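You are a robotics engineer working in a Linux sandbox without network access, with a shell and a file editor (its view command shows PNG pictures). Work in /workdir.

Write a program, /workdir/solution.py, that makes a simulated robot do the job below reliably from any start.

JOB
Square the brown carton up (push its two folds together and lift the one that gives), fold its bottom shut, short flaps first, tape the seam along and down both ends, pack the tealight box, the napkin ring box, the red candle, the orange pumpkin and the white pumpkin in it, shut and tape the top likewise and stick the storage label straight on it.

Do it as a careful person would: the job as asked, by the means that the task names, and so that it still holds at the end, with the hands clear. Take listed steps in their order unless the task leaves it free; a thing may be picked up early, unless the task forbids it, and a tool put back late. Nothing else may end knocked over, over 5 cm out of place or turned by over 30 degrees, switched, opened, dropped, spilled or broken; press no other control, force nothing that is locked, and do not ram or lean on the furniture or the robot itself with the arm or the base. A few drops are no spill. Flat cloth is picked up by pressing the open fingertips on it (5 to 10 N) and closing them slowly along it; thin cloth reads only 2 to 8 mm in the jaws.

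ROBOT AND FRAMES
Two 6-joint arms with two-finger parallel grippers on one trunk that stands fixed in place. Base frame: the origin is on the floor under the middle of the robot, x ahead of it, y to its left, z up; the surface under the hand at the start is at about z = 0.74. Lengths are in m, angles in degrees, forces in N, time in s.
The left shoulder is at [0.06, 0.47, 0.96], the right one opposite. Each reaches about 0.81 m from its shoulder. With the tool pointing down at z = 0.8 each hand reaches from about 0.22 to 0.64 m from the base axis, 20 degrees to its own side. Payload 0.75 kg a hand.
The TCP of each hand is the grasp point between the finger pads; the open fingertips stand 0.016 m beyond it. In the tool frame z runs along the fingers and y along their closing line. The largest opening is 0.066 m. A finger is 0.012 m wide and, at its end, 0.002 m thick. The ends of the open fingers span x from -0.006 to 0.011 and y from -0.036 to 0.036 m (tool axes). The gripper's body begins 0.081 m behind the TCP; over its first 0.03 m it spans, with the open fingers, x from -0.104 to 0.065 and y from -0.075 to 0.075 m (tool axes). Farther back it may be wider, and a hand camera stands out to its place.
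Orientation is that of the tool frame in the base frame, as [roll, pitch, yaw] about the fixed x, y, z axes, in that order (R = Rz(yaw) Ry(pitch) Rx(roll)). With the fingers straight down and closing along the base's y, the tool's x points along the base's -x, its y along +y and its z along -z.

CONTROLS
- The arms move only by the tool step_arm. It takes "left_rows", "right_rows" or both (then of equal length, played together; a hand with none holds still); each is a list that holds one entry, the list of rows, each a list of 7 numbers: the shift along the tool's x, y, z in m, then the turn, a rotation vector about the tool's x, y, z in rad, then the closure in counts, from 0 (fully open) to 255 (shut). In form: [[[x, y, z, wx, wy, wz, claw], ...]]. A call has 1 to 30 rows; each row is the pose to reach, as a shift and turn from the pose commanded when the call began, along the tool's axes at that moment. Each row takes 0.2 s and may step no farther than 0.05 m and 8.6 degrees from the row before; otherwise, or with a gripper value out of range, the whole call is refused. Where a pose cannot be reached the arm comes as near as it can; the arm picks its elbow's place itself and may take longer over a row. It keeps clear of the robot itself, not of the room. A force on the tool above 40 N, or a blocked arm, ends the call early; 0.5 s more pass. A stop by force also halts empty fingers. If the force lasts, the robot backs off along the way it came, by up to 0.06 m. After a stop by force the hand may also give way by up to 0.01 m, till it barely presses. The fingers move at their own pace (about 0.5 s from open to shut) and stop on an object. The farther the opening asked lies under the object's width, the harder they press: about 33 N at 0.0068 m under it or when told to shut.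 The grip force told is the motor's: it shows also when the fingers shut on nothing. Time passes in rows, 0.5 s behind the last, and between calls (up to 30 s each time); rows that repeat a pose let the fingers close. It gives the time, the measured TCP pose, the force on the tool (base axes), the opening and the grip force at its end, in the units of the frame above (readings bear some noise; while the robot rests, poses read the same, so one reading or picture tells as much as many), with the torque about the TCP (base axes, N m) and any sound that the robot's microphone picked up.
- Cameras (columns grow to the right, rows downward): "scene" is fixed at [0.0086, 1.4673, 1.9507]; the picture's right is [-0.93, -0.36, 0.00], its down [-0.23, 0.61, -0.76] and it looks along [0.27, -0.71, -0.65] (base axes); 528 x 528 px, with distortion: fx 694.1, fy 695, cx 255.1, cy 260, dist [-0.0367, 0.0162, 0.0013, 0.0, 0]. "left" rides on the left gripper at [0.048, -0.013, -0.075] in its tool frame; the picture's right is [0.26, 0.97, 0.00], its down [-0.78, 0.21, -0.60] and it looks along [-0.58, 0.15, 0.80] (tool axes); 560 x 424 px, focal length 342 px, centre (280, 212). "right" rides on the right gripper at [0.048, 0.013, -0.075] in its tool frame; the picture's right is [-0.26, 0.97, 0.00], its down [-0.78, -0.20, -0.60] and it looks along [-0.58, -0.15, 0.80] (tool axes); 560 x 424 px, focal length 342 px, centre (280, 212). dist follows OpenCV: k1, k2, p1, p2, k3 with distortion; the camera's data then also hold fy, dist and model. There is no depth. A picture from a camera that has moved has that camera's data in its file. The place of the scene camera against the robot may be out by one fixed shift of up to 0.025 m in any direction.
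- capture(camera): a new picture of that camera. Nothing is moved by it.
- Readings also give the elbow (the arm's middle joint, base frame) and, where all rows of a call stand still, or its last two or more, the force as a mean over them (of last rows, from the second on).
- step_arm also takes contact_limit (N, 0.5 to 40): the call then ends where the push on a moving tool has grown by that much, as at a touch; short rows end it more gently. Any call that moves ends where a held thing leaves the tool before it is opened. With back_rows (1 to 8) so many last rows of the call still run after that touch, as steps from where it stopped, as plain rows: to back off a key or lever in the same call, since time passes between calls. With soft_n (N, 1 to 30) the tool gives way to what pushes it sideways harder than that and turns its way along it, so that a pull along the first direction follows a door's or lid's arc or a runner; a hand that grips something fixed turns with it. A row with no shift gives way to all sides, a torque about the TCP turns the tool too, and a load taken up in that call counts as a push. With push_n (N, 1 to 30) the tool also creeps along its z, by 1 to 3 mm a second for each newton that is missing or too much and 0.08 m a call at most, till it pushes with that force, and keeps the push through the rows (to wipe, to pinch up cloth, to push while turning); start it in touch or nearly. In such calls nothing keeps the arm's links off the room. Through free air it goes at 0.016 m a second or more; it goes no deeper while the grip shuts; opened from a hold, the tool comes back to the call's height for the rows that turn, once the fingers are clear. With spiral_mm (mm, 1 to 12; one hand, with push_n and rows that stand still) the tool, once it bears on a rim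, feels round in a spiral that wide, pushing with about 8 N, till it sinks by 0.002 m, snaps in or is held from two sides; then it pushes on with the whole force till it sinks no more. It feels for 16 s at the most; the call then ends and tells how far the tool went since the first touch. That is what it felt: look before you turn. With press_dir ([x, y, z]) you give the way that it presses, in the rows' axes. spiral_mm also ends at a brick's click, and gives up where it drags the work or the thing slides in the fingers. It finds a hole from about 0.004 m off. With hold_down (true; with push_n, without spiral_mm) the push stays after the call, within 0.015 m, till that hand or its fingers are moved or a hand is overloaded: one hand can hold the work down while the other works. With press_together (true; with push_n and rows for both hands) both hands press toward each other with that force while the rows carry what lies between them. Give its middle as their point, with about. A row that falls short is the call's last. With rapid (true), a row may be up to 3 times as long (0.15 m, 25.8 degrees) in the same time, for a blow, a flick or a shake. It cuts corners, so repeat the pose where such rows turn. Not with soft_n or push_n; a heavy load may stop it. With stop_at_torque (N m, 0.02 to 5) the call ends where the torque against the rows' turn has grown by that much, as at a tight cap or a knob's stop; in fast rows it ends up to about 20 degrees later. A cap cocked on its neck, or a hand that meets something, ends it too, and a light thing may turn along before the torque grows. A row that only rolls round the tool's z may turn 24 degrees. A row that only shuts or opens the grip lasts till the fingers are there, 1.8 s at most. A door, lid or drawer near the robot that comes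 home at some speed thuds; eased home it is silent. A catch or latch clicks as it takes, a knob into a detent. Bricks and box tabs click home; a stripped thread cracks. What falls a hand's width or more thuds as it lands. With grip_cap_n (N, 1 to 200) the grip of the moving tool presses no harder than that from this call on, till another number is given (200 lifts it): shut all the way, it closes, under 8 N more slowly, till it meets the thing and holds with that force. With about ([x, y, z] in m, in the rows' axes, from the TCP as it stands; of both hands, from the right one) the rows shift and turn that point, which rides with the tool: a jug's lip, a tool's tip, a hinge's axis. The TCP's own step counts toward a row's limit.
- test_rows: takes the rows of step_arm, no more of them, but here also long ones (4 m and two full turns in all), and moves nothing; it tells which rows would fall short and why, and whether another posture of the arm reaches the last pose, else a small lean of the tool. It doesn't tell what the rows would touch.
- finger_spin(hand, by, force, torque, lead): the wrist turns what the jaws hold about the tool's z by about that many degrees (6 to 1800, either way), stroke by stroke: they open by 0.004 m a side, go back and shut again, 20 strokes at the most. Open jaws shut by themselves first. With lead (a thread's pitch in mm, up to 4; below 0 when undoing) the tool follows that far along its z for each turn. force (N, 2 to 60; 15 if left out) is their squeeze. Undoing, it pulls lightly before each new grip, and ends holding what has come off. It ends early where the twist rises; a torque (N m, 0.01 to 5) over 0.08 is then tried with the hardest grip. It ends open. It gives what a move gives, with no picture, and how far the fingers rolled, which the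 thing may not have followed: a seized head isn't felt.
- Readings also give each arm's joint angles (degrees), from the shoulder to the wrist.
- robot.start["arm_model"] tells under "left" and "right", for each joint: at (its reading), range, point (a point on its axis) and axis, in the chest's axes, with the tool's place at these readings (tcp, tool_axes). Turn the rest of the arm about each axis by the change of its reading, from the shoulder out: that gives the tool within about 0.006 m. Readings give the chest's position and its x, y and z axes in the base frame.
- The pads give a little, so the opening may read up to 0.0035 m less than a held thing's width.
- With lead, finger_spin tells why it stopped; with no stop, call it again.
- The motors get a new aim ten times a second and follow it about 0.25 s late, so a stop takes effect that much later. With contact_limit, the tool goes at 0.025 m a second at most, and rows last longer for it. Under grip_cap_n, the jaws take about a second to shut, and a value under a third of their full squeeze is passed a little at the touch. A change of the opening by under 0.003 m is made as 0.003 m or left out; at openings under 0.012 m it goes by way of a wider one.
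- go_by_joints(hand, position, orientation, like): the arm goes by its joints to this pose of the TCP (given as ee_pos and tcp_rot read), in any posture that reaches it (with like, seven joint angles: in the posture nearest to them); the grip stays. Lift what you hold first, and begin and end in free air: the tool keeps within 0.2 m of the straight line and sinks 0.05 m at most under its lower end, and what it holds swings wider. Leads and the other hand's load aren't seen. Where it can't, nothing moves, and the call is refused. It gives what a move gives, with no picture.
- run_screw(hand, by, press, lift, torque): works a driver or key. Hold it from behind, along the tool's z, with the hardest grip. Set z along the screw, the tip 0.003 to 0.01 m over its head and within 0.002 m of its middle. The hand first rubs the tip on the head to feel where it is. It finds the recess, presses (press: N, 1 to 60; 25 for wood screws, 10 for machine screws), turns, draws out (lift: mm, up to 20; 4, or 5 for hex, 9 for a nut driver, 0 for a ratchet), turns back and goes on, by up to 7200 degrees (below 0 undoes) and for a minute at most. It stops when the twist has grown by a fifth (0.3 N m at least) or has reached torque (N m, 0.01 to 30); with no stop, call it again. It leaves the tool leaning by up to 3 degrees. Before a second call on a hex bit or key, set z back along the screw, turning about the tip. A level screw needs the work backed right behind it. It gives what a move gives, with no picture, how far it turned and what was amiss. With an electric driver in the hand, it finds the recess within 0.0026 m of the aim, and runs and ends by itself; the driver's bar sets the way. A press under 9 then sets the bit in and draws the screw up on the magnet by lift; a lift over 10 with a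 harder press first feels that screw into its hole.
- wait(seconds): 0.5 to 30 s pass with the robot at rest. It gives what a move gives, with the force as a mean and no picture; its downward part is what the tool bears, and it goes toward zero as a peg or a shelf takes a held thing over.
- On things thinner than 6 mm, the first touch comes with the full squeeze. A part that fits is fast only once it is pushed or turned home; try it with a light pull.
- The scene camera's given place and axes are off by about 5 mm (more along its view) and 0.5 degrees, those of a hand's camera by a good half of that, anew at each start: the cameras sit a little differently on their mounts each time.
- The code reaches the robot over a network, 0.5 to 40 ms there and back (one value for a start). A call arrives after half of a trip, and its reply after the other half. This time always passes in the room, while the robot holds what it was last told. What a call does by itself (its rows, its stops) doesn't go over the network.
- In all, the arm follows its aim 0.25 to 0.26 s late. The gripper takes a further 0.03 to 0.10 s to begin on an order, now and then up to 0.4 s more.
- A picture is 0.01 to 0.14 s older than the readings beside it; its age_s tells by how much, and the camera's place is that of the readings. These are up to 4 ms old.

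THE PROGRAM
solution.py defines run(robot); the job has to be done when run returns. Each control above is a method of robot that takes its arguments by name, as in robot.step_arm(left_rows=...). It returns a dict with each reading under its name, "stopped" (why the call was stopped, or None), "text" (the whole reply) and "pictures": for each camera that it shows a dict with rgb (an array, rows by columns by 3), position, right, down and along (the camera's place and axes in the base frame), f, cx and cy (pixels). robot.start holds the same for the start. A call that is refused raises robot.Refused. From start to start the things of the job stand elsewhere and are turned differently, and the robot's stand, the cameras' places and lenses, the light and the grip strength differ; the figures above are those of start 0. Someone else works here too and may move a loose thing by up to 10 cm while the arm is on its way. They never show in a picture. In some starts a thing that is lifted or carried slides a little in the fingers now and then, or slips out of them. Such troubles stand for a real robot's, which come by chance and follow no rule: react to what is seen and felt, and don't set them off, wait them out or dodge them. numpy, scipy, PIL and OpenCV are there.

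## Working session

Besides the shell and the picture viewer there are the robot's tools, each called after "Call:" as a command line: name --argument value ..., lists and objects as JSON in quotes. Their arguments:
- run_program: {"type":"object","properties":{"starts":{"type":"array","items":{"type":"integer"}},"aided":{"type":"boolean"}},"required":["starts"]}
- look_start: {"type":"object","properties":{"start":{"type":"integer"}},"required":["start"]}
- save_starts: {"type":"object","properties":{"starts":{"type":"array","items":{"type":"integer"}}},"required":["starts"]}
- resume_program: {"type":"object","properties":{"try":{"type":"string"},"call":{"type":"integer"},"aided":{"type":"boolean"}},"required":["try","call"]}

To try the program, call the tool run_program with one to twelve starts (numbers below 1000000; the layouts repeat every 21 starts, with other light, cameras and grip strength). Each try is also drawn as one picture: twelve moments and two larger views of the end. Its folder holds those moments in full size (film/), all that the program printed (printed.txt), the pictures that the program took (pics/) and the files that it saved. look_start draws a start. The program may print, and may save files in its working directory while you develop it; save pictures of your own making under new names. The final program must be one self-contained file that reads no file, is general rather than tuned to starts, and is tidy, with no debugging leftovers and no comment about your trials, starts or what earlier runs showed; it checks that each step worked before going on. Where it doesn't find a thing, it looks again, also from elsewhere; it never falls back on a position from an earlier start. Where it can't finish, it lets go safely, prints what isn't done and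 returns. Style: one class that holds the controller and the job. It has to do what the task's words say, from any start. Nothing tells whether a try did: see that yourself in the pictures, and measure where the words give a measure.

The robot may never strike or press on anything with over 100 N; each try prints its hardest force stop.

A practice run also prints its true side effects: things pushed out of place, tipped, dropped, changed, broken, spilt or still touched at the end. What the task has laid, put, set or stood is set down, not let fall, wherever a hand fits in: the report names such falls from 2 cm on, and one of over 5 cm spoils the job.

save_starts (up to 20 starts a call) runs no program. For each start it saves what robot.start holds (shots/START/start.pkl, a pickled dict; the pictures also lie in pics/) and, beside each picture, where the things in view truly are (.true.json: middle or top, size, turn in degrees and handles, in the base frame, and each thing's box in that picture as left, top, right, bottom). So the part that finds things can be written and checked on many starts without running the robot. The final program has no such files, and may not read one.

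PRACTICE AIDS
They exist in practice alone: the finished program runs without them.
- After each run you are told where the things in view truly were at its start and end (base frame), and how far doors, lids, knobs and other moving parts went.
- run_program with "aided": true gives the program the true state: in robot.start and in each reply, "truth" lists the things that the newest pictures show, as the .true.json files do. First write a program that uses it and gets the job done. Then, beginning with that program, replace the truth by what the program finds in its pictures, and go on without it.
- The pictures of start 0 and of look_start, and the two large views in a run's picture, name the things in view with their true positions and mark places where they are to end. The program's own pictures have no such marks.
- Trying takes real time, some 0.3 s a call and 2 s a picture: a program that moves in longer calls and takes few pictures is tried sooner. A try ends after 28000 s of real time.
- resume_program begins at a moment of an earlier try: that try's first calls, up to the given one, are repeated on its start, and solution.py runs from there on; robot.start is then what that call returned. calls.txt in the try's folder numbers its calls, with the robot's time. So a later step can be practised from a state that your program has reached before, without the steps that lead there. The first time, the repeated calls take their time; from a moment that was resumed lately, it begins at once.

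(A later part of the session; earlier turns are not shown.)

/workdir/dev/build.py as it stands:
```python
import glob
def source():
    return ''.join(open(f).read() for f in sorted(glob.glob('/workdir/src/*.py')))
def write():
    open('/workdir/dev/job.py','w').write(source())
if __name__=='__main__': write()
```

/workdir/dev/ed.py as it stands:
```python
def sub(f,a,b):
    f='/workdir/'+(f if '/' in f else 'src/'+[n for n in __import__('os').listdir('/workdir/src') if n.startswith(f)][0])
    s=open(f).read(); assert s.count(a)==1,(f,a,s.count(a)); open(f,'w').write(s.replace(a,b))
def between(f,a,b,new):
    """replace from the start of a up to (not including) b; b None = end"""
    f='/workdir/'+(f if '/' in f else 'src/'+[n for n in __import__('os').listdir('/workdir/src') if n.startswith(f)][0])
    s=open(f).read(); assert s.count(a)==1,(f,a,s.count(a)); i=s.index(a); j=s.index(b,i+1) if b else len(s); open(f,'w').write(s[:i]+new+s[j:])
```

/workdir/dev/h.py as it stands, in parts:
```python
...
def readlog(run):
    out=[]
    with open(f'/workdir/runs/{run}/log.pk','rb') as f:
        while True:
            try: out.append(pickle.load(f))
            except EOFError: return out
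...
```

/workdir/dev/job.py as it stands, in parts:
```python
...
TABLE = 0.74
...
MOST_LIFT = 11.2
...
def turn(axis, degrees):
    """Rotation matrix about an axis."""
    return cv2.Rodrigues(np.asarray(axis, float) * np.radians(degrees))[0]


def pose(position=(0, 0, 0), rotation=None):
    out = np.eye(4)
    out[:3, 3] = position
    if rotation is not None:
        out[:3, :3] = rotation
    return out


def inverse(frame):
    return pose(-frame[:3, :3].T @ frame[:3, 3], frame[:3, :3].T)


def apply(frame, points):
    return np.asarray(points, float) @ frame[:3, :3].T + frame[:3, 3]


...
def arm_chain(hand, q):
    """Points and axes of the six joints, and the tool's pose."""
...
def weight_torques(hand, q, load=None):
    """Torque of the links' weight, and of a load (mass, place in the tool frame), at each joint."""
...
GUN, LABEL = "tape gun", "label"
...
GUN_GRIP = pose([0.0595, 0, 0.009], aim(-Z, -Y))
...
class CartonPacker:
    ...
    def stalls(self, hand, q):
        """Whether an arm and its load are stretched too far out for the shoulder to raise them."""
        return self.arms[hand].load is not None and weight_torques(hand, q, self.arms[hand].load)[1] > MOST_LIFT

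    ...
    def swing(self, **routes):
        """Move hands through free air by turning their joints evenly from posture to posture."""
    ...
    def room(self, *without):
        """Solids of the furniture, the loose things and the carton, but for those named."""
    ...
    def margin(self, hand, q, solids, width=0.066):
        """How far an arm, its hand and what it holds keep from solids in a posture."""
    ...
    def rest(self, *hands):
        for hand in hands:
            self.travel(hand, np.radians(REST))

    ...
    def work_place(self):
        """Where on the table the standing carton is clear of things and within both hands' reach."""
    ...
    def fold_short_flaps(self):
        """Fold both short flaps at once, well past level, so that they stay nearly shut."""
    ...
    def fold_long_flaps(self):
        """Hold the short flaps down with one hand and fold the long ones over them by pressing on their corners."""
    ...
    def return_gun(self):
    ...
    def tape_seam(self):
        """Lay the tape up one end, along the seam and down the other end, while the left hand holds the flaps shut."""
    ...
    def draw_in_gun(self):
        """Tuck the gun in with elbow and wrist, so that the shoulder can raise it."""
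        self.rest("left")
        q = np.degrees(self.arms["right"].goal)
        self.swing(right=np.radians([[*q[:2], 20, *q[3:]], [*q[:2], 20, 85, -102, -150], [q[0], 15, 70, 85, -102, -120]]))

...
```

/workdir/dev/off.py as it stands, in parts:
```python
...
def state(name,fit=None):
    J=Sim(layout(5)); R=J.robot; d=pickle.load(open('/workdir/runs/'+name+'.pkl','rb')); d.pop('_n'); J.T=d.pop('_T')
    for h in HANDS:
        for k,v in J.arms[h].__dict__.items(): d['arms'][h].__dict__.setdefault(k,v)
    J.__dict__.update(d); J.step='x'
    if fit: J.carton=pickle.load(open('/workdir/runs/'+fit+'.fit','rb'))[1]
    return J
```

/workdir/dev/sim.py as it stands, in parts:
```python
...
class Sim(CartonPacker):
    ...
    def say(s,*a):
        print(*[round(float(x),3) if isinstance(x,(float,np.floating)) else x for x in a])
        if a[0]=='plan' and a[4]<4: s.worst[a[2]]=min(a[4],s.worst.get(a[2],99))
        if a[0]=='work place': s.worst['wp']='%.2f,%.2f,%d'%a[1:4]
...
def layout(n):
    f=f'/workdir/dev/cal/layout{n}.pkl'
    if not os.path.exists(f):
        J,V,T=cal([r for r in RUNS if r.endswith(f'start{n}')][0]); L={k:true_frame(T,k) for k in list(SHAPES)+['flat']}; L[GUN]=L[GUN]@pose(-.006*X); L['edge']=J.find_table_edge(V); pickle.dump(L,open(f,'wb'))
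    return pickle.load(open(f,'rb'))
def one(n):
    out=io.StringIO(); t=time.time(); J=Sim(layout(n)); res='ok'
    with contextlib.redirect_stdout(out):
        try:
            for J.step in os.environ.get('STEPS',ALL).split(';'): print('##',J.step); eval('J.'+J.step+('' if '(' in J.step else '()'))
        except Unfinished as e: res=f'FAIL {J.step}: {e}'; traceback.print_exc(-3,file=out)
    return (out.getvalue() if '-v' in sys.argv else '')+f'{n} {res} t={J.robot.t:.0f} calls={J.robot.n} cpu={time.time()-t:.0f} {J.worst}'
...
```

```bash
cd /workdir && cat > /tmp/a.py <<'E'
import sys; sys.path.insert(0,'dev')
from h import *
for run,a,b in (('070_start13',610,631),('065_start13',255,280)):
  for r in readlog(run):
    n,t,sent,read,goal,push,F,M,w=r['right']
    if a<=n<=b: print(n,'%.1f'%t,np.degrees(read).round(1),np.degrees(goal-read).round(1),F.round(),'%.1f'%(w*1e3),'tq %.1f'%weight_torques('right',read,(0.5,apply(inverse(GUN_GRIP),[.128,.01,0])))[1])
E
python /tmp/a.py; grep -n "laid" -B9 -A5 runs/065_start13/log.txt | cut -c1-200
```

```text
610 1013.0 [ 79.4  22.   99.4  63.  -57.2 -50.2] [ 0.   0.3 -0.4  0.1 -0.1 -0.2] [-0. -6. -3.] 21.8 tq 9.5
611 1013.9 [ 79.3  22.6  99.9  62.5 -57.4 -49.2] [ 0.1  0.2 -0.5  0.1 -0.2 -0.4] [ 0.  0. -1.] 21.8 tq 9.6
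612 1015.0 [ 79.3  22.7  99.7  62.3 -57.  -49.3] [ 0.1  0.1 -0.3  0.3 -0.7 -0.2] [-1. -4.  8.] 21.8 tq 9.6
613 1015.9 [ 79.4  22.1  99.1  63.3 -56.8 -50.6] [-0.   0.2 -0.1 -0.2 -0.5  0.2] [ 1.  4. -7.] 21.8 tq 9.6
614 1018.9 [ 87.6  38.9  72.4  74.2 -60.1 -91.5] [-0.1 -0.   0.3 -0.2 -0.3 -0.3] [-0. -7. -3.] 21.8 tq 11.3
615 1019.8 [ 86.9  39.   73.5  73.7 -60.7 -90.2] [ 0.4 -0.1 -0.  -0.1 -0.  -0.9] [-1.  3. -1.] 21.8 tq 11.3
616 1020.9 [ 86.8  38.9  73.9  73.5 -60.8 -89.9] [ 0.5 -0.  -0.5  0.1  0.1 -1.2] [-3.  5.  1.] 21.8 tq 11.2
617 1021.8 [ 87.5  39.2  72.3  74.4 -60.7 -92.2] [ 0.1 -0.1 -0.2 -0.1  0.1 -0.1] [ 0. -6. -4.] 21.8 tq 11.3
618 1024.7 [  91.8   60.6   42.6   80.6  -62.4 -128.5] [ 0.1  0.3 -0.4  0.1 -0.1 -1.2] [  0. -11.  -2.] 21.8 tq 12.7
619 1025.6 [  91.5   60.7   42.9   80.6  -63.3 -128.9] [ 0.1  0.2 -0.5  0.1  0.3 -1.1] [-2.  1. -1.] 21.8 tq 12.7
620 1026.6 [  90.1   61.3   42.6   80.6  -64.3 -128.7] [ 1.5 -0.4 -0.2  0.2  1.2 -1.3] [-2.  4. -2.] 23.6 tq 12.7
621 1027.7 [  90.1   61.4   44.2   80.   -64.1 -127.6] [ 1.5 -0.5  0.5 -0.7  1.2  0.6] [-3.  4. -2.] 23.6 tq 12.6
622 1028.8 [  90.1   61.6   45.8   78.5  -64.  -125. ] [ 1.5  0.1 -0.2 -0.1  1.1  0. ] [-1.  3. -1.] 23.6 tq 12.6
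623 1029.9 [  90.1   62.8   46.    78.   -64.1 -123.8] [ 1.5  0.1 -0.5 -0.3  0.9  0.1] [-3. -2. -1.] 23.6 tq 12.6
624 1032.1 [  88.9   63.7   40.3   82.4  -68.9 -120. ] [ 1.1 -0.7 -0.3  0.6  0.8  0.8] [-2.  1. -4.] 23.8 tq 12.6
625 1033.6 [  91.4   63.8   36.9   83.6  -65.  -116.4] [-0.1 -0.8 -0.7  0.4 -0.3 -0.9] [-0. -4. -6.] 23.8 tq 12.8
626 1035.1 [  91.4   63.8   36.9   83.6  -65.  -116.4] [-0.1 -0.8 -0.7  0.4 -0.3 -0.9] [ 0. -5. -5.] 23.8 tq 12.8
627 1039.0 [  91.4   63.8   36.9   83.6  -65.  -116.4] [-0.1 -0.8 -0.7  0.4 -0.3 -0.9] [ 0. -5. -5.] 23.8 tq 12.8
628 1042.4 [  91.4   63.7   24.3   85.3 -101.9 -145.6] [ -0.1 -42.2  38.9  -0.3  -0.1  21.5] [-0. -8. -4.] 23.8 tq 11.7
629 1043.1 [  91.4   63.6   24.4   85.4 -101.9 -145.4] [ -0.1 -42.   38.8  -0.4  -0.1  21.3] [ -1. -10.  -4.] 23.8 tq 11.7
630 1043.9 [  91.4   63.5   25.3   85.4 -101.9 -144.3] [-0.   0.  -0.9 -0.   0.  -1.1] [ 0. 10. -4.] 23.8 tq 11.7
255 402.5 [ 75.7  10.8 100.4  67.8 -47.5 -60.6] [ 0.4  0.1  0.  -0.  -1.2  0.2] [ 0. -5.  4.] 21.8 tq 8.7
256 403.9 [ 77.5  13.2  97.3  69.6 -49.  -62.5] [ 0.3 -0.2  0.2  0.  -0.8  0.2] [ 0. -4.  5.] 21.8 tq 9.0
257 404.8 [ 77.7  12.5  96.8  70.4 -49.  -63.5] [ 0.   0.1  0.1 -0.1 -0.6  0.2] [ 0.  2. -7.] 21.8 tq 9.0
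258 405.5 [ 78.4  13.4  95.7  70.9 -49.9 -64.1] [ 0.   0.1 -0.1  0.1 -0.2 -0. ] [-0. -6. -4.] 21.8 tq 9.1
259 406.4 [ 78.4  14.   96.2  70.2 -50.2 -62.8] [ 0.  -0.1 -0.1  0.1 -0.1 -0.2] [ 0. -1.  0.] 21.8 tq 9.1
260 407.5 [ 78.4  14.   96.2  70.2 -50.1 -62.8] [ 0.  -0.1 -0.1  0.2 -0.2 -0.3] [-0. -1.  6.] 21.8 tq 9.1
261 408.6 [ 78.4  13.4  95.8  70.7 -49.7 -64. ] [ 0.   0.2 -0.2  0.3 -0.4 -0.1] [-0.  2. -7.] 21.8 tq 9.1
262 411.5 [  87.6   31.8   69.3   81.4  -56.9 -106.2] [-0.1  0.1 -0.3  0.3 -0.  -0.8] [ 0. -9. -4.] 21.8 tq 10.9
263 412.4 [  86.9   31.4   70.6   80.8  -57.1 -104.9] [ 0.4  0.1 -0.1  0.1  0.2 -0.8] [-1. 12. -4.] 21.8 tq 10.9
264 413.5 [  86.7   31.3   70.5   81.   -57.4 -104.7] [ 0.6  0.2 -0.  -0.1  0.5 -1. ] [-2.  5. -4.] 21.8 tq 10.8
265 414.4 [  87.7   32.2   68.5   81.6  -57.5 -107.3] [-0.3 -0.3  0.5  0.1  0.6  0.3] [-0. -8. -4.] 21.8 tq 10.9
266 417.1 [  92.2   53.5   42.5   86.1  -61.6 -142.6] [-0.   0.3 -0.4  0.1  0.1 -1. ] [ 1. -9. -4.] 21.8 tq 12.4
267 418.1 [  92.    53.7   42.5   86.   -62.3 -142.6] [-0.1  0.  -0.2  0.2  0.2 -1.3] [-2. -6. -2.] 21.8 tq 12.4
268 419.0 [  90.6   53.8   42.4   86.2  -63.2 -142.5] [ 1.3 -0.  -0.1  0.1  1.1 -1.4] [-2.  4. -2.] 23.2 tq 12.4
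269 420.1 [  90.6   54.    44.8   84.7  -63.2 -140. ] [ 1.3 -0.2 -0.2  0.2  1.3 -1. ] [-3.  5. -2.] 23.4 tq 12.4
270 421.2 [  90.6   54.1   46.6   83.8  -62.9 -137.9] [ 1.3 -0.3  0.3 -0.3  1.2 -0.2] [-3.  6. -2.] 23.4 tq 12.4
271 422.3 [  90.6   54.5   47.7   82.9  -62.9 -136.3] [ 1.3 -0.2  0.6 -0.6  1.2  0.4] [-2.  4. -1.] 23.6 tq 12.4
272 424.7 [  88.    54.7   40.1   89.5  -68.5 -130.6] [ 1.4 -0.4 -0.1  0.4  1.3  0.4] [-2. -7. -4.] 23.8 tq 12.3
273 426.4 [  91.6   54.9   38.2   88.4  -63.1 -128.6] [-0.1 -0.6  0.2  0.2  0.  -0.4] [ 0. -6. -4.] 23.9 tq 12.5
274 427.9 [  91.6   54.9   38.2   88.4  -63.1 -128.6] [-0.1 -0.6  0.2  0.2  0.  -0.4] [-1. -6. -5.] 23.9 tq 12.5
275 431.3 [  91.6   54.9   38.2   88.4  -63.1 -128.6] [-0.1 -0.6  0.2  0.2  0.  -0.4] [ 0. -6. -5.] 23.8 tq 12.5
276 437.8 [  91.8   17.1   67.6   85.1 -102.3 -121. ] [-0.2 -0.1 -0.1 -0.1  0.3 -0.5] [ 0.  9. -2.] 23.6 tq 8.1
277 438.6 [  91.8   15.1   69.9   85.  -102.4 -119.7] [-0.2 -0.1  0.1 -0.   0.4 -0.3] [-1.  9. -3.] 23.6 tq 7.8
278 439.6 [  91.7   15.1   70.1   85.1 -102.3 -119.5] [-0.2 -0.1 -0.1 -0.1  0.3 -0.5] [-1.  9. -2.] 23.6 tq 7.8
279 446.9 [ 52.2  10.2  86.4  57.3 -24.1  -6.3] [ 0.  -0.3  0.  -0.3  0.2  0.6] [ 5.  8. -4.] 21.8 tq 9.4
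280 453.5 [ 12.5   5.  102.6  29.2  54.4 108.3] [ 0.3 -0.1  0.2 -0.2 -0.2  0.3] [ 6.  1. -4.] 21.8 tq 7.6
```

```bash
cd /workdir && cat > /tmp/a.py <<'E'
import sys; sys.path.insert(0,'dev')
from h import *
from off import state
J=state('070_start13/fold_long_flaps')
arm=J.arms['right']; arm.grip=inverse(GUN_GRIP); arm.holds=GUN; J.things.pop(GUN); arm.load=(0.5,apply(arm.grip,[.128,.01,0]))
print(J.carton.frame[:3,3],J.table_edge,J.work_place()[:3,3])
for q2 in (50,55,60,65,69):
  for f in (q2+20,110,120,125,130,135,140):
    best=min((weight_torques('right',np.radians([90,q2,f-q2,q4,-102,q6]),arm.load)[1],q4,q6) for q4 in (85,) for q6 in range(-170,170,10))
    q=np.array([90,q2,f-q2,best[1],-102,best[2]])
    print(q2,f,'%.2f'%best[0],best[1:],[int(1e3*J.margin('right',np.radians([q1,*q[1:]]),J.room(),.022)) for q1 in range(-20,100,10)])
E
python /tmp/a.py; cat dev/sim.py dev/sim_stubs.py dev/s.sh dev/off.py
```

```text
work place 0.35 0.08 35 0.091
[ 0.3742 -0.017   0.7973] 0.21800000000000008 [0.35 0.08 0.74]
50 70 10.70 (85, 160) [50, 50, 50, 50, 50, 50, 50, 50, 50, 50, 50, 50]
50 110 10.80 (85, -150) [50, 50, 50, 50, 50, 50, 50, 49, 33, 32, 43, 50]
50 120 10.47 (85, -140) [50, 50, 50, 50, 50, 50, 11, 4, -1, 0, 9, 50]
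50 125 10.27 (85, -130) [50, 50, 50, 50, 50, 50, 6, -4, -1, -1, -1, 32]
50 130 10.03 (85, -130) [50, 50, 50, 50, 42, 50, 0, -22, -1, -1, -1, 14]
50 135 9.76 (85, -120) [50, 50, 50, 42, 30, 37, 0, -27, -6, -1, -8, -7]
50 140 9.47 (85, -120) [50, 50, 50, 29, 31, 31, 1, -31, -10, -1, -23, -23]
55 75 11.13 (85, 160) [50, 50, 50, 50, 50, 50, 50, 50, 50, 50, 50, 50]
55 110 11.09 (85, -150) [50, 50, 50, 50, 50, 50, 26, 29, 11, 12, 18, 50]
55 120 10.77 (85, -140) [50, 50, 50, 50, 50, 50, 6, -5, -5, -1, -1, 33]
55 125 10.56 (85, -130) [50, 50, 50, 47, 32, 41, -1, -17, -17, -1, -1, 8]
55 130 10.32 (85, -130) [50, 50, 43, 31, 17, 25, -2, -25, -25, -1, -9, -9]
55 135 10.05 (85, -120) [50, 50, 37, 17, 4, 16, 0, -27, -32, -1, -26, -31]
55 140 9.76 (85, -120) [50, 50, 43, 7, 19, 25, -3, -33, -35, -1, -31, -47]
60 80 11.47 (85, -170) [50, 50, 50, 50, 50, 50, 50, 50, 50, 50, 50, 50]
60 110 11.33 (85, -150) [50, 50, 50, 50, 50, 50, 10, 4, 0, 0, -1, 48]
60 120 11.01 (85, -140) [50, 50, 50, 43, 28, 35, -1, -31, -31, -1, -1, 8]
60 125 10.80 (85, -130) [50, 50, 36, 21, 7, 17, -3, -32, -31, -10, -16, -16]
60 130 10.56 (85, -130) [50, 50, 21, 6, -6, 5, -4, -26, -25, -19, -24, -34]
60 135 10.29 (85, -120) [47, 47, 25, 0, -8, 13, -7, -32, -31, -12, -34, -56]
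60 140 10.00 (85, -120) [30, 30, 30, 1, 0, 10, -4, -36, -30, -13, -37, -72]
65 85 11.72 (85, -170) [50, 50, 50, 50, 50, 50, 50, 50, 50, 50, 50, 50]
65 110 11.51 (85, -150) [50, 50, 50, 50, 47, 50, 2, -1, -5, -1, -1, 31]
65 120 11.19 (85, -140) [50, 50, 26, 17, 2, 9, -7, -29, -33, -22, -16, -16]
65 125 10.98 (85, -130) [50, 50, 12, 0, -14, 3, -9, -33, -31, -34, -22, -41]
65 130 10.75 (85, -130) [40, 40, 12, -11, -22, 9, -10, -29, -25, -31, -29, -60]
65 135 10.48 (85, -120) [21, 21, 20, -18, -14, 0, -8, -27, -30, -18, -36, -82]
65 140 10.19 (85, -120) [4, 4, 4, -10, -13, 2, -5, -31, -36, -17, -39, -97]
69 89 11.85 (85, -170) [50, 50, 50, 50, 50, 50, 50, 50, 50, 38, 39, 50]
69 110 11.62 (85, -150) [50, 50, 45, 38, 26, 29, 1, -19, -23, -4, -1, 10]
69 120 11.30 (85, -140) [50, 50, 6, 0, -16, 5, -10, -27, -29, -26, -21, -37]
69 125 11.09 (85, -130) [37, 36, 0, -13, -31, 4, -13, -34, -36, -31, -26, -62]
69 130 10.85 (85, -130) [19, 19, 8, -29, -24, 1, -11, -34, -29, -35, -32, -81]
69 135 10.59 (85, -120) [0, 0, 0, -21, -23, -4, -8, -30, -35, -21, -38, -103]
69 140 10.30 (85, -120) [-15, -15, -16, -17, -29, -16, -16, -38, -33, -17, -41, -108]
"""kinematic run of job steps with ideal perception: sim.py [-v] layouts... ; STEPS env = comma list"""
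import sys,os,io,contextlib,traceback; sys.path.insert(0,'/workdir/dev')
from views import *
class Fake:
    class Refused(Exception): pass
    def __init__(s): s.start=pickle.load(open('/workdir/shots/5/start.pkl','rb')); s.t=0; s.n=0
    def rep(s):
        s.n+=1; d=dict(time=s.t,stopped=None,text='heard: rip snap')
        for k,a in s.J.arms.items():
            T=arm_chain(k,a.goal)[2]
            d.update({k+'_ee_pos':T[:3,3],k+'_tcp_rot':Rotation.from_matrix(T[:3,:3]).as_euler('xyz',degrees=True),k+'_joint angles':np.degrees(np.insert(a.goal,2,0)),k+'_width':max(0.066*(1-a.claw/255),getattr(s.J,'fake_width',0) if a.claw==255 else 0),k+'_force':np.zeros(3),k+'_finger_force':0})
        return d
    def step_arm(s,**k):
        for n,r in k.items():
            if n.endswith('_rows') and n!='back_rows':
                r=np.array(r[0]); P=[np.eye(4)]+[small_motion(x[:3],x[3:6]) for x in r]; m=len(r)
                g=np.array([gap(a,b) for a,b in zip(P,P[1:])]).max(0)
                assert g[0]<.15 and g[1]<25.8,g
        s.t+=0.2*m+.5; return s.rep()
    def wait(s,seconds): s.t+=seconds; return s.rep()
    def go_by_joints(s,**k): return s.rep()
class Sim(CartonPacker):
    def __init__(s,L):
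        R=Fake(); R.J=s; super().__init__(R); s.worst={}
        for h in HANDS: s.jump(h,np.radians(SURVEY[0]))
        s.table_edge=L['edge']; s.carton=lying_carton(L['flat'],2); s.things={k:L[k] for k in SHAPES}
        s.fixtures.append(block(s.things[LABEL], [-0.034, -0.061, -0.075], [0.086, 0.061, 0])); s.gun_home=L[GUN]
    def say(s,*a):
        print(*[round(float(x),3) if isinstance(x,(float,np.floating)) else x for x in a])
        if a[0]=='plan' and a[4]<4: s.worst[a[2]]=min(a[4],s.worst.get(a[2],99))
        if a[0]=='work place': s.worst['wp']='%.2f,%.2f,%d'%a[1:4]
    def st(s,*a): pass
    def see_carton(s,hands=HANDS,**k):
        for h,b in zip(hands,(-35,25)): s.aim_camera(h,s.carton.frame[:3,3]+.02*Z,b,50,.37)
        return []
    def look(s,h): return None
    def play(s,tracks,*a,**k):
        super().play(tracks,*a,**k)
        m=s.margin('left',s.arms['left'].goal,s.arm_solids('right'),s.arms['left'].width)
        if m<.004: print('ARMS',round(m*1e3)); s.worst['arms_'+s.step]=min(round(m*1e3),s.worst.get('arms_'+s.step,99))
exec(open('/workdir/dev/sim_stubs.py').read())
def layout(n):
    f=f'/workdir/dev/cal/layout{n}.pkl'
    if not os.path.exists(f):
        J,V,T=cal([r for r in RUNS if r.endswith(f'start{n}')][0]); L={k:true_frame(T,k) for k in list(SHAPES)+['flat']}; L[GUN]=L[GUN]@pose(-.006*X); L['edge']=J.find_table_edge(V); pickle.dump(L,open(f,'wb'))
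    return pickle.load(open(f,'rb'))
def one(n):
    out=io.StringIO(); t=time.time(); J=Sim(layout(n)); res='ok'
    with contextlib.redirect_stdout(out):
        try:
            for J.step in os.environ.get('STEPS',ALL).split(';'): print('##',J.step); eval('J.'+J.step+('' if '(' in J.step else '()'))
        except Unfinished as e: res=f'FAIL {J.step}: {e}'; traceback.print_exc(-3,file=out)
    return (out.getvalue() if '-v' in sys.argv else '')+f'{n} {res} t={J.robot.t:.0f} calls={J.robot.n} cpu={time.time()-t:.0f} {J.worst}'
if __name__=='__main__':
    from multiprocessing import Pool
    for r in Pool(2).imap(one,[int(a) for a in sys.argv[1:] if a[0]!='-'] or [int(r.split('start')[1]) for r in RUNS]): print(r)
ALL='square_up;stand_up;fold_short_flaps;fold_long_flaps;tape_seam;return_gun;lay_down;set_upright;fold_short_flaps;fold_long_flaps;tape_seam;return_gun'
def feel(s,way,most,*hands): s.move(**{h:s.shifted(h,way*most*.4) for h in hands})
Sim.feel=feel
Sim.report_thing=Sim.report_gun=lambda *a,**k:0
Sim.spot=lambda s,name,views,near=None,*a:(near,2)
Sim.fit_thing=lambda s,name,views,frame,*a:(frame,.6)
def grasp(s,hand,name,force,widths): s.fake_width=np.mean(widths); CartonPacker.grasp(s,hand,name,force,widths)
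Sim.grasp=grasp
Sim.fake_width=.003
Sim.report_carton=lambda *a:0
Sim.fit_carton=lambda s,v,c,*a,**k:(c,.6)
def upright(s): s.carton=carton_at(s.work_place()@pose(.058*Z),lower=(90,)*4); s.rest('right')
def pack_all(s):
    for n in ITEMS: s.pack(n)
Sim.upright=upright; Sim.pack_all=pack_all
Sim.report_label=lambda *a:0
Sim.fit_thing=lambda s,name,views,frame,*a:(frame,.4)
def closed(s):
    s.upright(); s.carton.upper[:]=90
    for n in ITEMS: s.things.pop(n)
Sim.closed=closed
#!/bin/bash
# s.sh 'regex of plan names' [layouts]   (env STEPS)
p=$1; shift
OMP_NUM_THREADS=1 python3 /workdir/dev/sim.py -v "$@" 2>&1| grep -E "^plan \w+ ($p)| ok |FAIL|ARMS|Error|job.py.*line.*ZZZ" | tr '\n' ';' | sed 's/plan //g; s/right //g; s/left //g; s/np.float64//g; s/, /,/g; s/};/}\n/g'
"""offline copy of a checkpoint, on the kinematic fake robot"""
import sys; sys.path.insert(0,'/workdir/dev')
from sim import *
def state(name,fit=None):
    J=Sim(layout(5)); R=J.robot; d=pickle.load(open('/workdir/runs/'+name+'.pkl','rb')); d.pop('_n'); J.T=d.pop('_T')
    for h in HANDS:
        for k,v in J.arms[h].__dict__.items(): d['arms'][h].__dict__.setdefault(k,v)
    J.__dict__.update(d); J.step='x'
    if fit: J.carton=pickle.load(open('/workdir/runs/'+fit+'.fit','rb'))[1]
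    return J
```

View /workdir/start0/pics/000_scene.png

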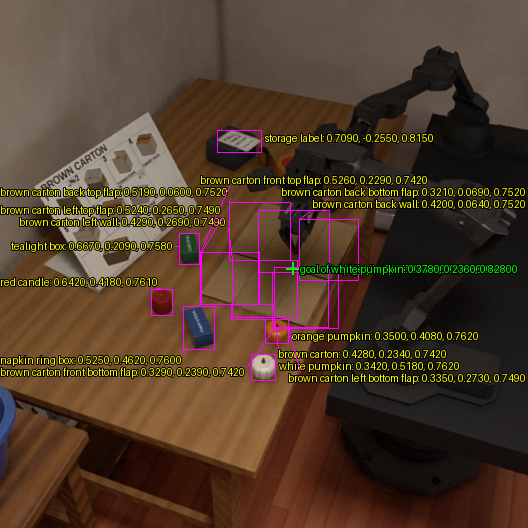

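```bash
cd /workdir
cat > /tmp/e.py <<'E'
import sys; sys.path.insert(0,'dev')
from ed import *
between('50','    def draw_in_gun','    def roller_miss','''    def draw_in_gun(self):
        """Tuck the gun in with wrist and elbow, where there is room for that, so that the shoulder can raise it."""
        arm = self.arms["right"]
        if not self.stalls("right", arm.goal):
            return
        self.rest("left")
        bearing, reach, _, *wrist = np.degrees(arm.goal)

        def tucked(bearing, reach, bend):
            return np.radians([bearing, reach, bend, 85, -102, np.clip(reach + bend - 258, -168, -120)])

        def strain(choice):
            q = tucked(choice[0], reach, choice[1])
            return (max(weight_torques("right", q, arm.load)[1], MOST_LIFT - 0.3) + (abs(choice[0] - bearing) + choice[1]) / 1000
                    + 50 * max(0, 0.02 - self.margin("right", q, self.room(), arm.width)))

        free, bend = min(itertools.product(np.linspace(bearing, 0, 10), range(20, 90, 4)), key=strain)
        self.say("tuck", bearing, reach, free, bend, strain((free, bend)))
        self.swing(right=[np.radians([bearing, reach, 20, *wrist]), tucked(bearing, reach, 20), tucked(free, reach, 20),
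                          tucked(free, reach, bend), tucked(free, 15, bend + 45)])

''')
E
python /tmp/e.py; cd dev; python build.py
cat >> sim_stubs.py <<'E'
if os.environ.get('WP'):
    WP=[float(v) for v in os.environ['WP'].split(',')]
    Sim.work_place=lambda s:pose([*WP[:2],TABLE],turn(Z,WP[2]))
E
sed -i 's/| ok |FAIL/|^tuck| ok |FAIL/' s.sh
for wp in .37,-.02,30 .37,-.02,35 .37,-.02,40 .37,-.02,45; do echo $wp; WP=$wp STEPS='upright;fold_short_flaps;fold_long_flaps;tape_seam;return_gun' ./s.sh 'roll|press|wedge|fold' 13; echo; done
```

```text
.37,-.02,30
fold ['left',82] 50;fold ['right',82] 50;wedge [0] 50;press ['left',0,0] 50;press ['right',2,0] 50;roll [-40,55] 15;tuck 90.161 62.428 30.054 72 11.032;13 ok t=276 calls=151 cpu=5 {}

.37,-.02,35
fold ['left',82] 50;fold ['right',82] 50;wedge [0] 50;press ['left',0,0] 44;press ['right',2,0] 50;roll [-40,55] 15;tuck 91.519 55.255 91.519 64 10.964;13 ok t=264 calls=149 cpu=5 {}

.37,-.02,40
fold ['left',82] 50;fold ['right',82] 50;wedge [0] 50;press ['left',0,0] 36;press ['right',2,0] 50;roll [-40,55] 15;tuck 92.811 49.582 92.811 20 10.92;13 ok t=268 calls=149 cpu=5 {}

.37,-.02,45
fold ['left',82] 50;13 FAIL fold_short_flaps: the hand has no reach for its fold t=11 calls=6 cpu=1 {}
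```

```bash
cd /workdir/dev && cat > /tmp/a.py <<'E'
import sys,os; sys.path.insert(0,'/workdir/dev')
os.environ['WP']='.37,-.02,35'
from sim import *
far={}
P=Sim.play
def play(s,tracks,*a,**k):
    for h,t in tracks.items():
        for q in t:
            w=arm_chain(h,q)[0][3]; d=np.linalg.norm(w-SHOULDER[h])
            if d>far.get((s.step,h),(0,))[0] and not getattr(s,'free',0): far[s.step,h]=(d,apply(inverse(s.work_place()),w))
    P(s,tracks,*a,**k)
Sim.play=play
S=Sim.swing
def swing(s,**k): s.free=1; S(s,**k); s.free=0
Sim.swing=swing
os.environ['STEPS']='square_up;stand_up;fold_short_flaps;fold_long_flaps;tape_seam;return_gun;lay_down;set_upright;rest("right");pack_all;fold_short_flaps( );fold_long_flaps( );tape_seam( );return_gun( );stick_label'
print(one(13))
for k,v in far.items(): print(k,'%.3f'%v[0],v[1].round(3))
E
python /tmp/a.py; cat layouts.py; python - <<'E'
import sys; sys.path.insert(0,'/workdir/dev')
from sim import *
for n in (5,0,2,4,7,8,9,13,16,18,20): print(n,round(layout(n)['edge'],3))
E
```

```text
import json,glob,numpy as np,cv2,os,pickle
def truth(n):
    T={}
    for f in glob.glob(f'/workdir/shots/{n}/pics/*.true.json'):
        d=json.load(open(f))
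        for t in d['things']: T[t['name']]=t
    f=f'/workdir/dev/truth/{n%21}.pkl'
    if os.path.exists(f): T.update(pickle.load(open(f,'rb')))
    return T
if __name__=='__main__':
    S=260; tiles=[]
    for n in range(20):
        T=truth(n); im=np.full((200,330,3),255,np.uint8)
        P=lambda p:(int(165-p[1]*S),int(200-(p[0]-0.13)*S))
        def rect(c,s,yaw,col):
            a=np.radians(yaw); u=np.array([np.cos(a),np.sin(a)]); v=np.array([-u[1],u[0]])
            cv2.polylines(im,[np.array([P(np.array(c[:2])+i*s[0]/2*u+j*s[1]/2*v) for i,j in((1,1),(1,-1),(-1,-1),(-1,1))])],True,col,1,cv2.LINE_AA)
        rect([.4,-.03],[.178,.248],30,(200,200,200))
        for s in (-1,1): cv2.circle(im,P([.06,.47*s]),int(.6*S),(220,220,255)); cv2.circle(im,P([.06,.47*s]),int(.75*S),(235,235,255))
        for k,t in T.items():
            if k=='brown carton':
                a=np.radians(t['yaw']); rect(np.array(t['centre'][:2])+.085*np.array([np.cos(a),np.sin(a)]),[.41,.282],t['yaw'],(0,90,160))
            elif not k.startswith('brown'):
                rect(t['centre'],t['size'],t.get('yaw',0),(0,0,255) if 'gun' in k else (0,140,0) if 'label' in k else (200,0,0))
        cv2.putText(im,str(n),(2,14),0,.5,(0,0,0)); im[:,-1]=0; im[-1]=0; tiles.append(im)
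        print(n,[k for k in ('tealight box','napkin ring box','red candle','orange pumpkin','white pumpkin','storage label','red tape gun','brown carton') if k not in T],[k for k in T if not k.startswith('brown') and k not in ('tealight box','napkin ring box','red candle','orange pumpkin','white pumpkin','storage label','red tape gun')])
    cv2.imwrite('/tmp/a.png',np.vstack([np.hstack(tiles[i:i+4]) for i in range(0,20,4)]))
5 0.266
0 0.275
2 0.317
4 0.215
7 0.266
8 0.218
9 0.266
13 0.215
16 0.212
18 0.218
20 0.26/workdir/dev/job.py:506: UserWarning: Gimbal lock detected. Setting third angle to zero since it is not possible to uniquely determine all angles.
  reply = self.note(self.robot.step_arm(**rows, rapid=True, **options))
/workdir/dev/job.py:629: UserWarning: Gimbal lock detected. Setting third angle to zero since it is not possible to uniquely determine all angles.
  self.note(self.robot.wait(seconds=seconds))
Traceback (most recent call last):
  File "/tmp/a.py", line 17, in <module>
    print(one(13))
          ~~~^^^^
  File "/workdir/dev/sim.py", line 51, in one
    for J.step in os.environ.get('STEPS',ALL).split(';'): print('##',J.step); eval('J.'+J.step+('' if '(' in J.step else '()'))
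                                                                              ~~~~^^^^^^^^^^^^^^^^^^^^^^^^^^^^^^^^^^^^^^^^^^^^^
  File "<string>", line 1, in <module>
  File "<string>", line 14, in pack_all
  File "/workdir/dev/job.py", line 1748, in pack
    self.look_inside(name, self.things[name], 0.025)
    ~~~~~~~~~~~~~~~~^^^^^^^^^^^^^^^^^^^^^^^^^^^^^^^^
  File "/workdir/dev/job.py", line 1730, in look_inside
    brighter = SimpleNamespace(**{**vars(view), "rgb": view.rgb * 2.2})
                                    ~~~~^^^^^^
TypeError: vars() argument must have __dict__ attribute
```

```bash
cd /workdir/dev && echo "Sim.look=lambda s,h:SimpleNamespace(rgb=1)" >> sim_stubs.py && python -W ignore /tmp/a.py
```

```text
13 ok t=908 calls=466 cpu=29 {'lower': -1, 'lay': -4}
('square_up', 'left') 0.419 [0.192 0.222 0.364]
('square_up', 'right') 0.457 [-0.085 -0.124  0.371]
('stand_up', 'left') 0.344 [0.23  0.322 0.117]
('stand_up', 'right') 0.552 [ 0.012 -0.362  0.179]
('fold_short_flaps', 'left') 0.439 [0.003 0.167 0.37 ]
('fold_short_flaps', 'right') 0.556 [-0.004 -0.211  0.443]
('fold_long_flaps', 'left') 0.356 [0.138 0.281 0.381]
('fold_long_flaps', 'right') 0.550 [-0.043  0.001  0.434]
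('tape_seam', 'right') 0.585 [-0.196  0.288  0.334]
('tape_seam', 'left') 0.475 [0.18  0.164 0.393]
('return_gun', 'right') 0.390 [-0.221 -0.397  0.378]
('lay_down', 'left') 0.264 [0.09  0.336 0.141]
('lay_down', 'right') 0.572 [ 0.034 -0.356  0.177]
('set_upright', 'left') 0.533 [0.271 0.108 0.176]
('pack_all', 'left') 0.598 [0.334 0.07  0.286]
('fold_short_flaps( )', 'left') 0.418 [-0.     0.167  0.287]
('fold_short_flaps( )', 'right') 0.537 [ 0.    -0.351  0.198]
('fold_long_flaps( )', 'left') 0.306 [0.089 0.29  0.297]
('fold_long_flaps( )', 'right') 0.525 [-0.019 -0.357  0.293]
('tape_seam( )', 'right') 0.568 [-0.199  0.282  0.255]
('tape_seam( )', 'left') 0.448 [0.177 0.167 0.31 ]
('return_gun( )', 'right') 0.390 [-0.221 -0.397  0.378]
('stick_label', 'right') 0.575 [ 0.044 -0.267  0.344]
('stick_label', 'left') 0.518 [0.044 0.077 0.347]
```

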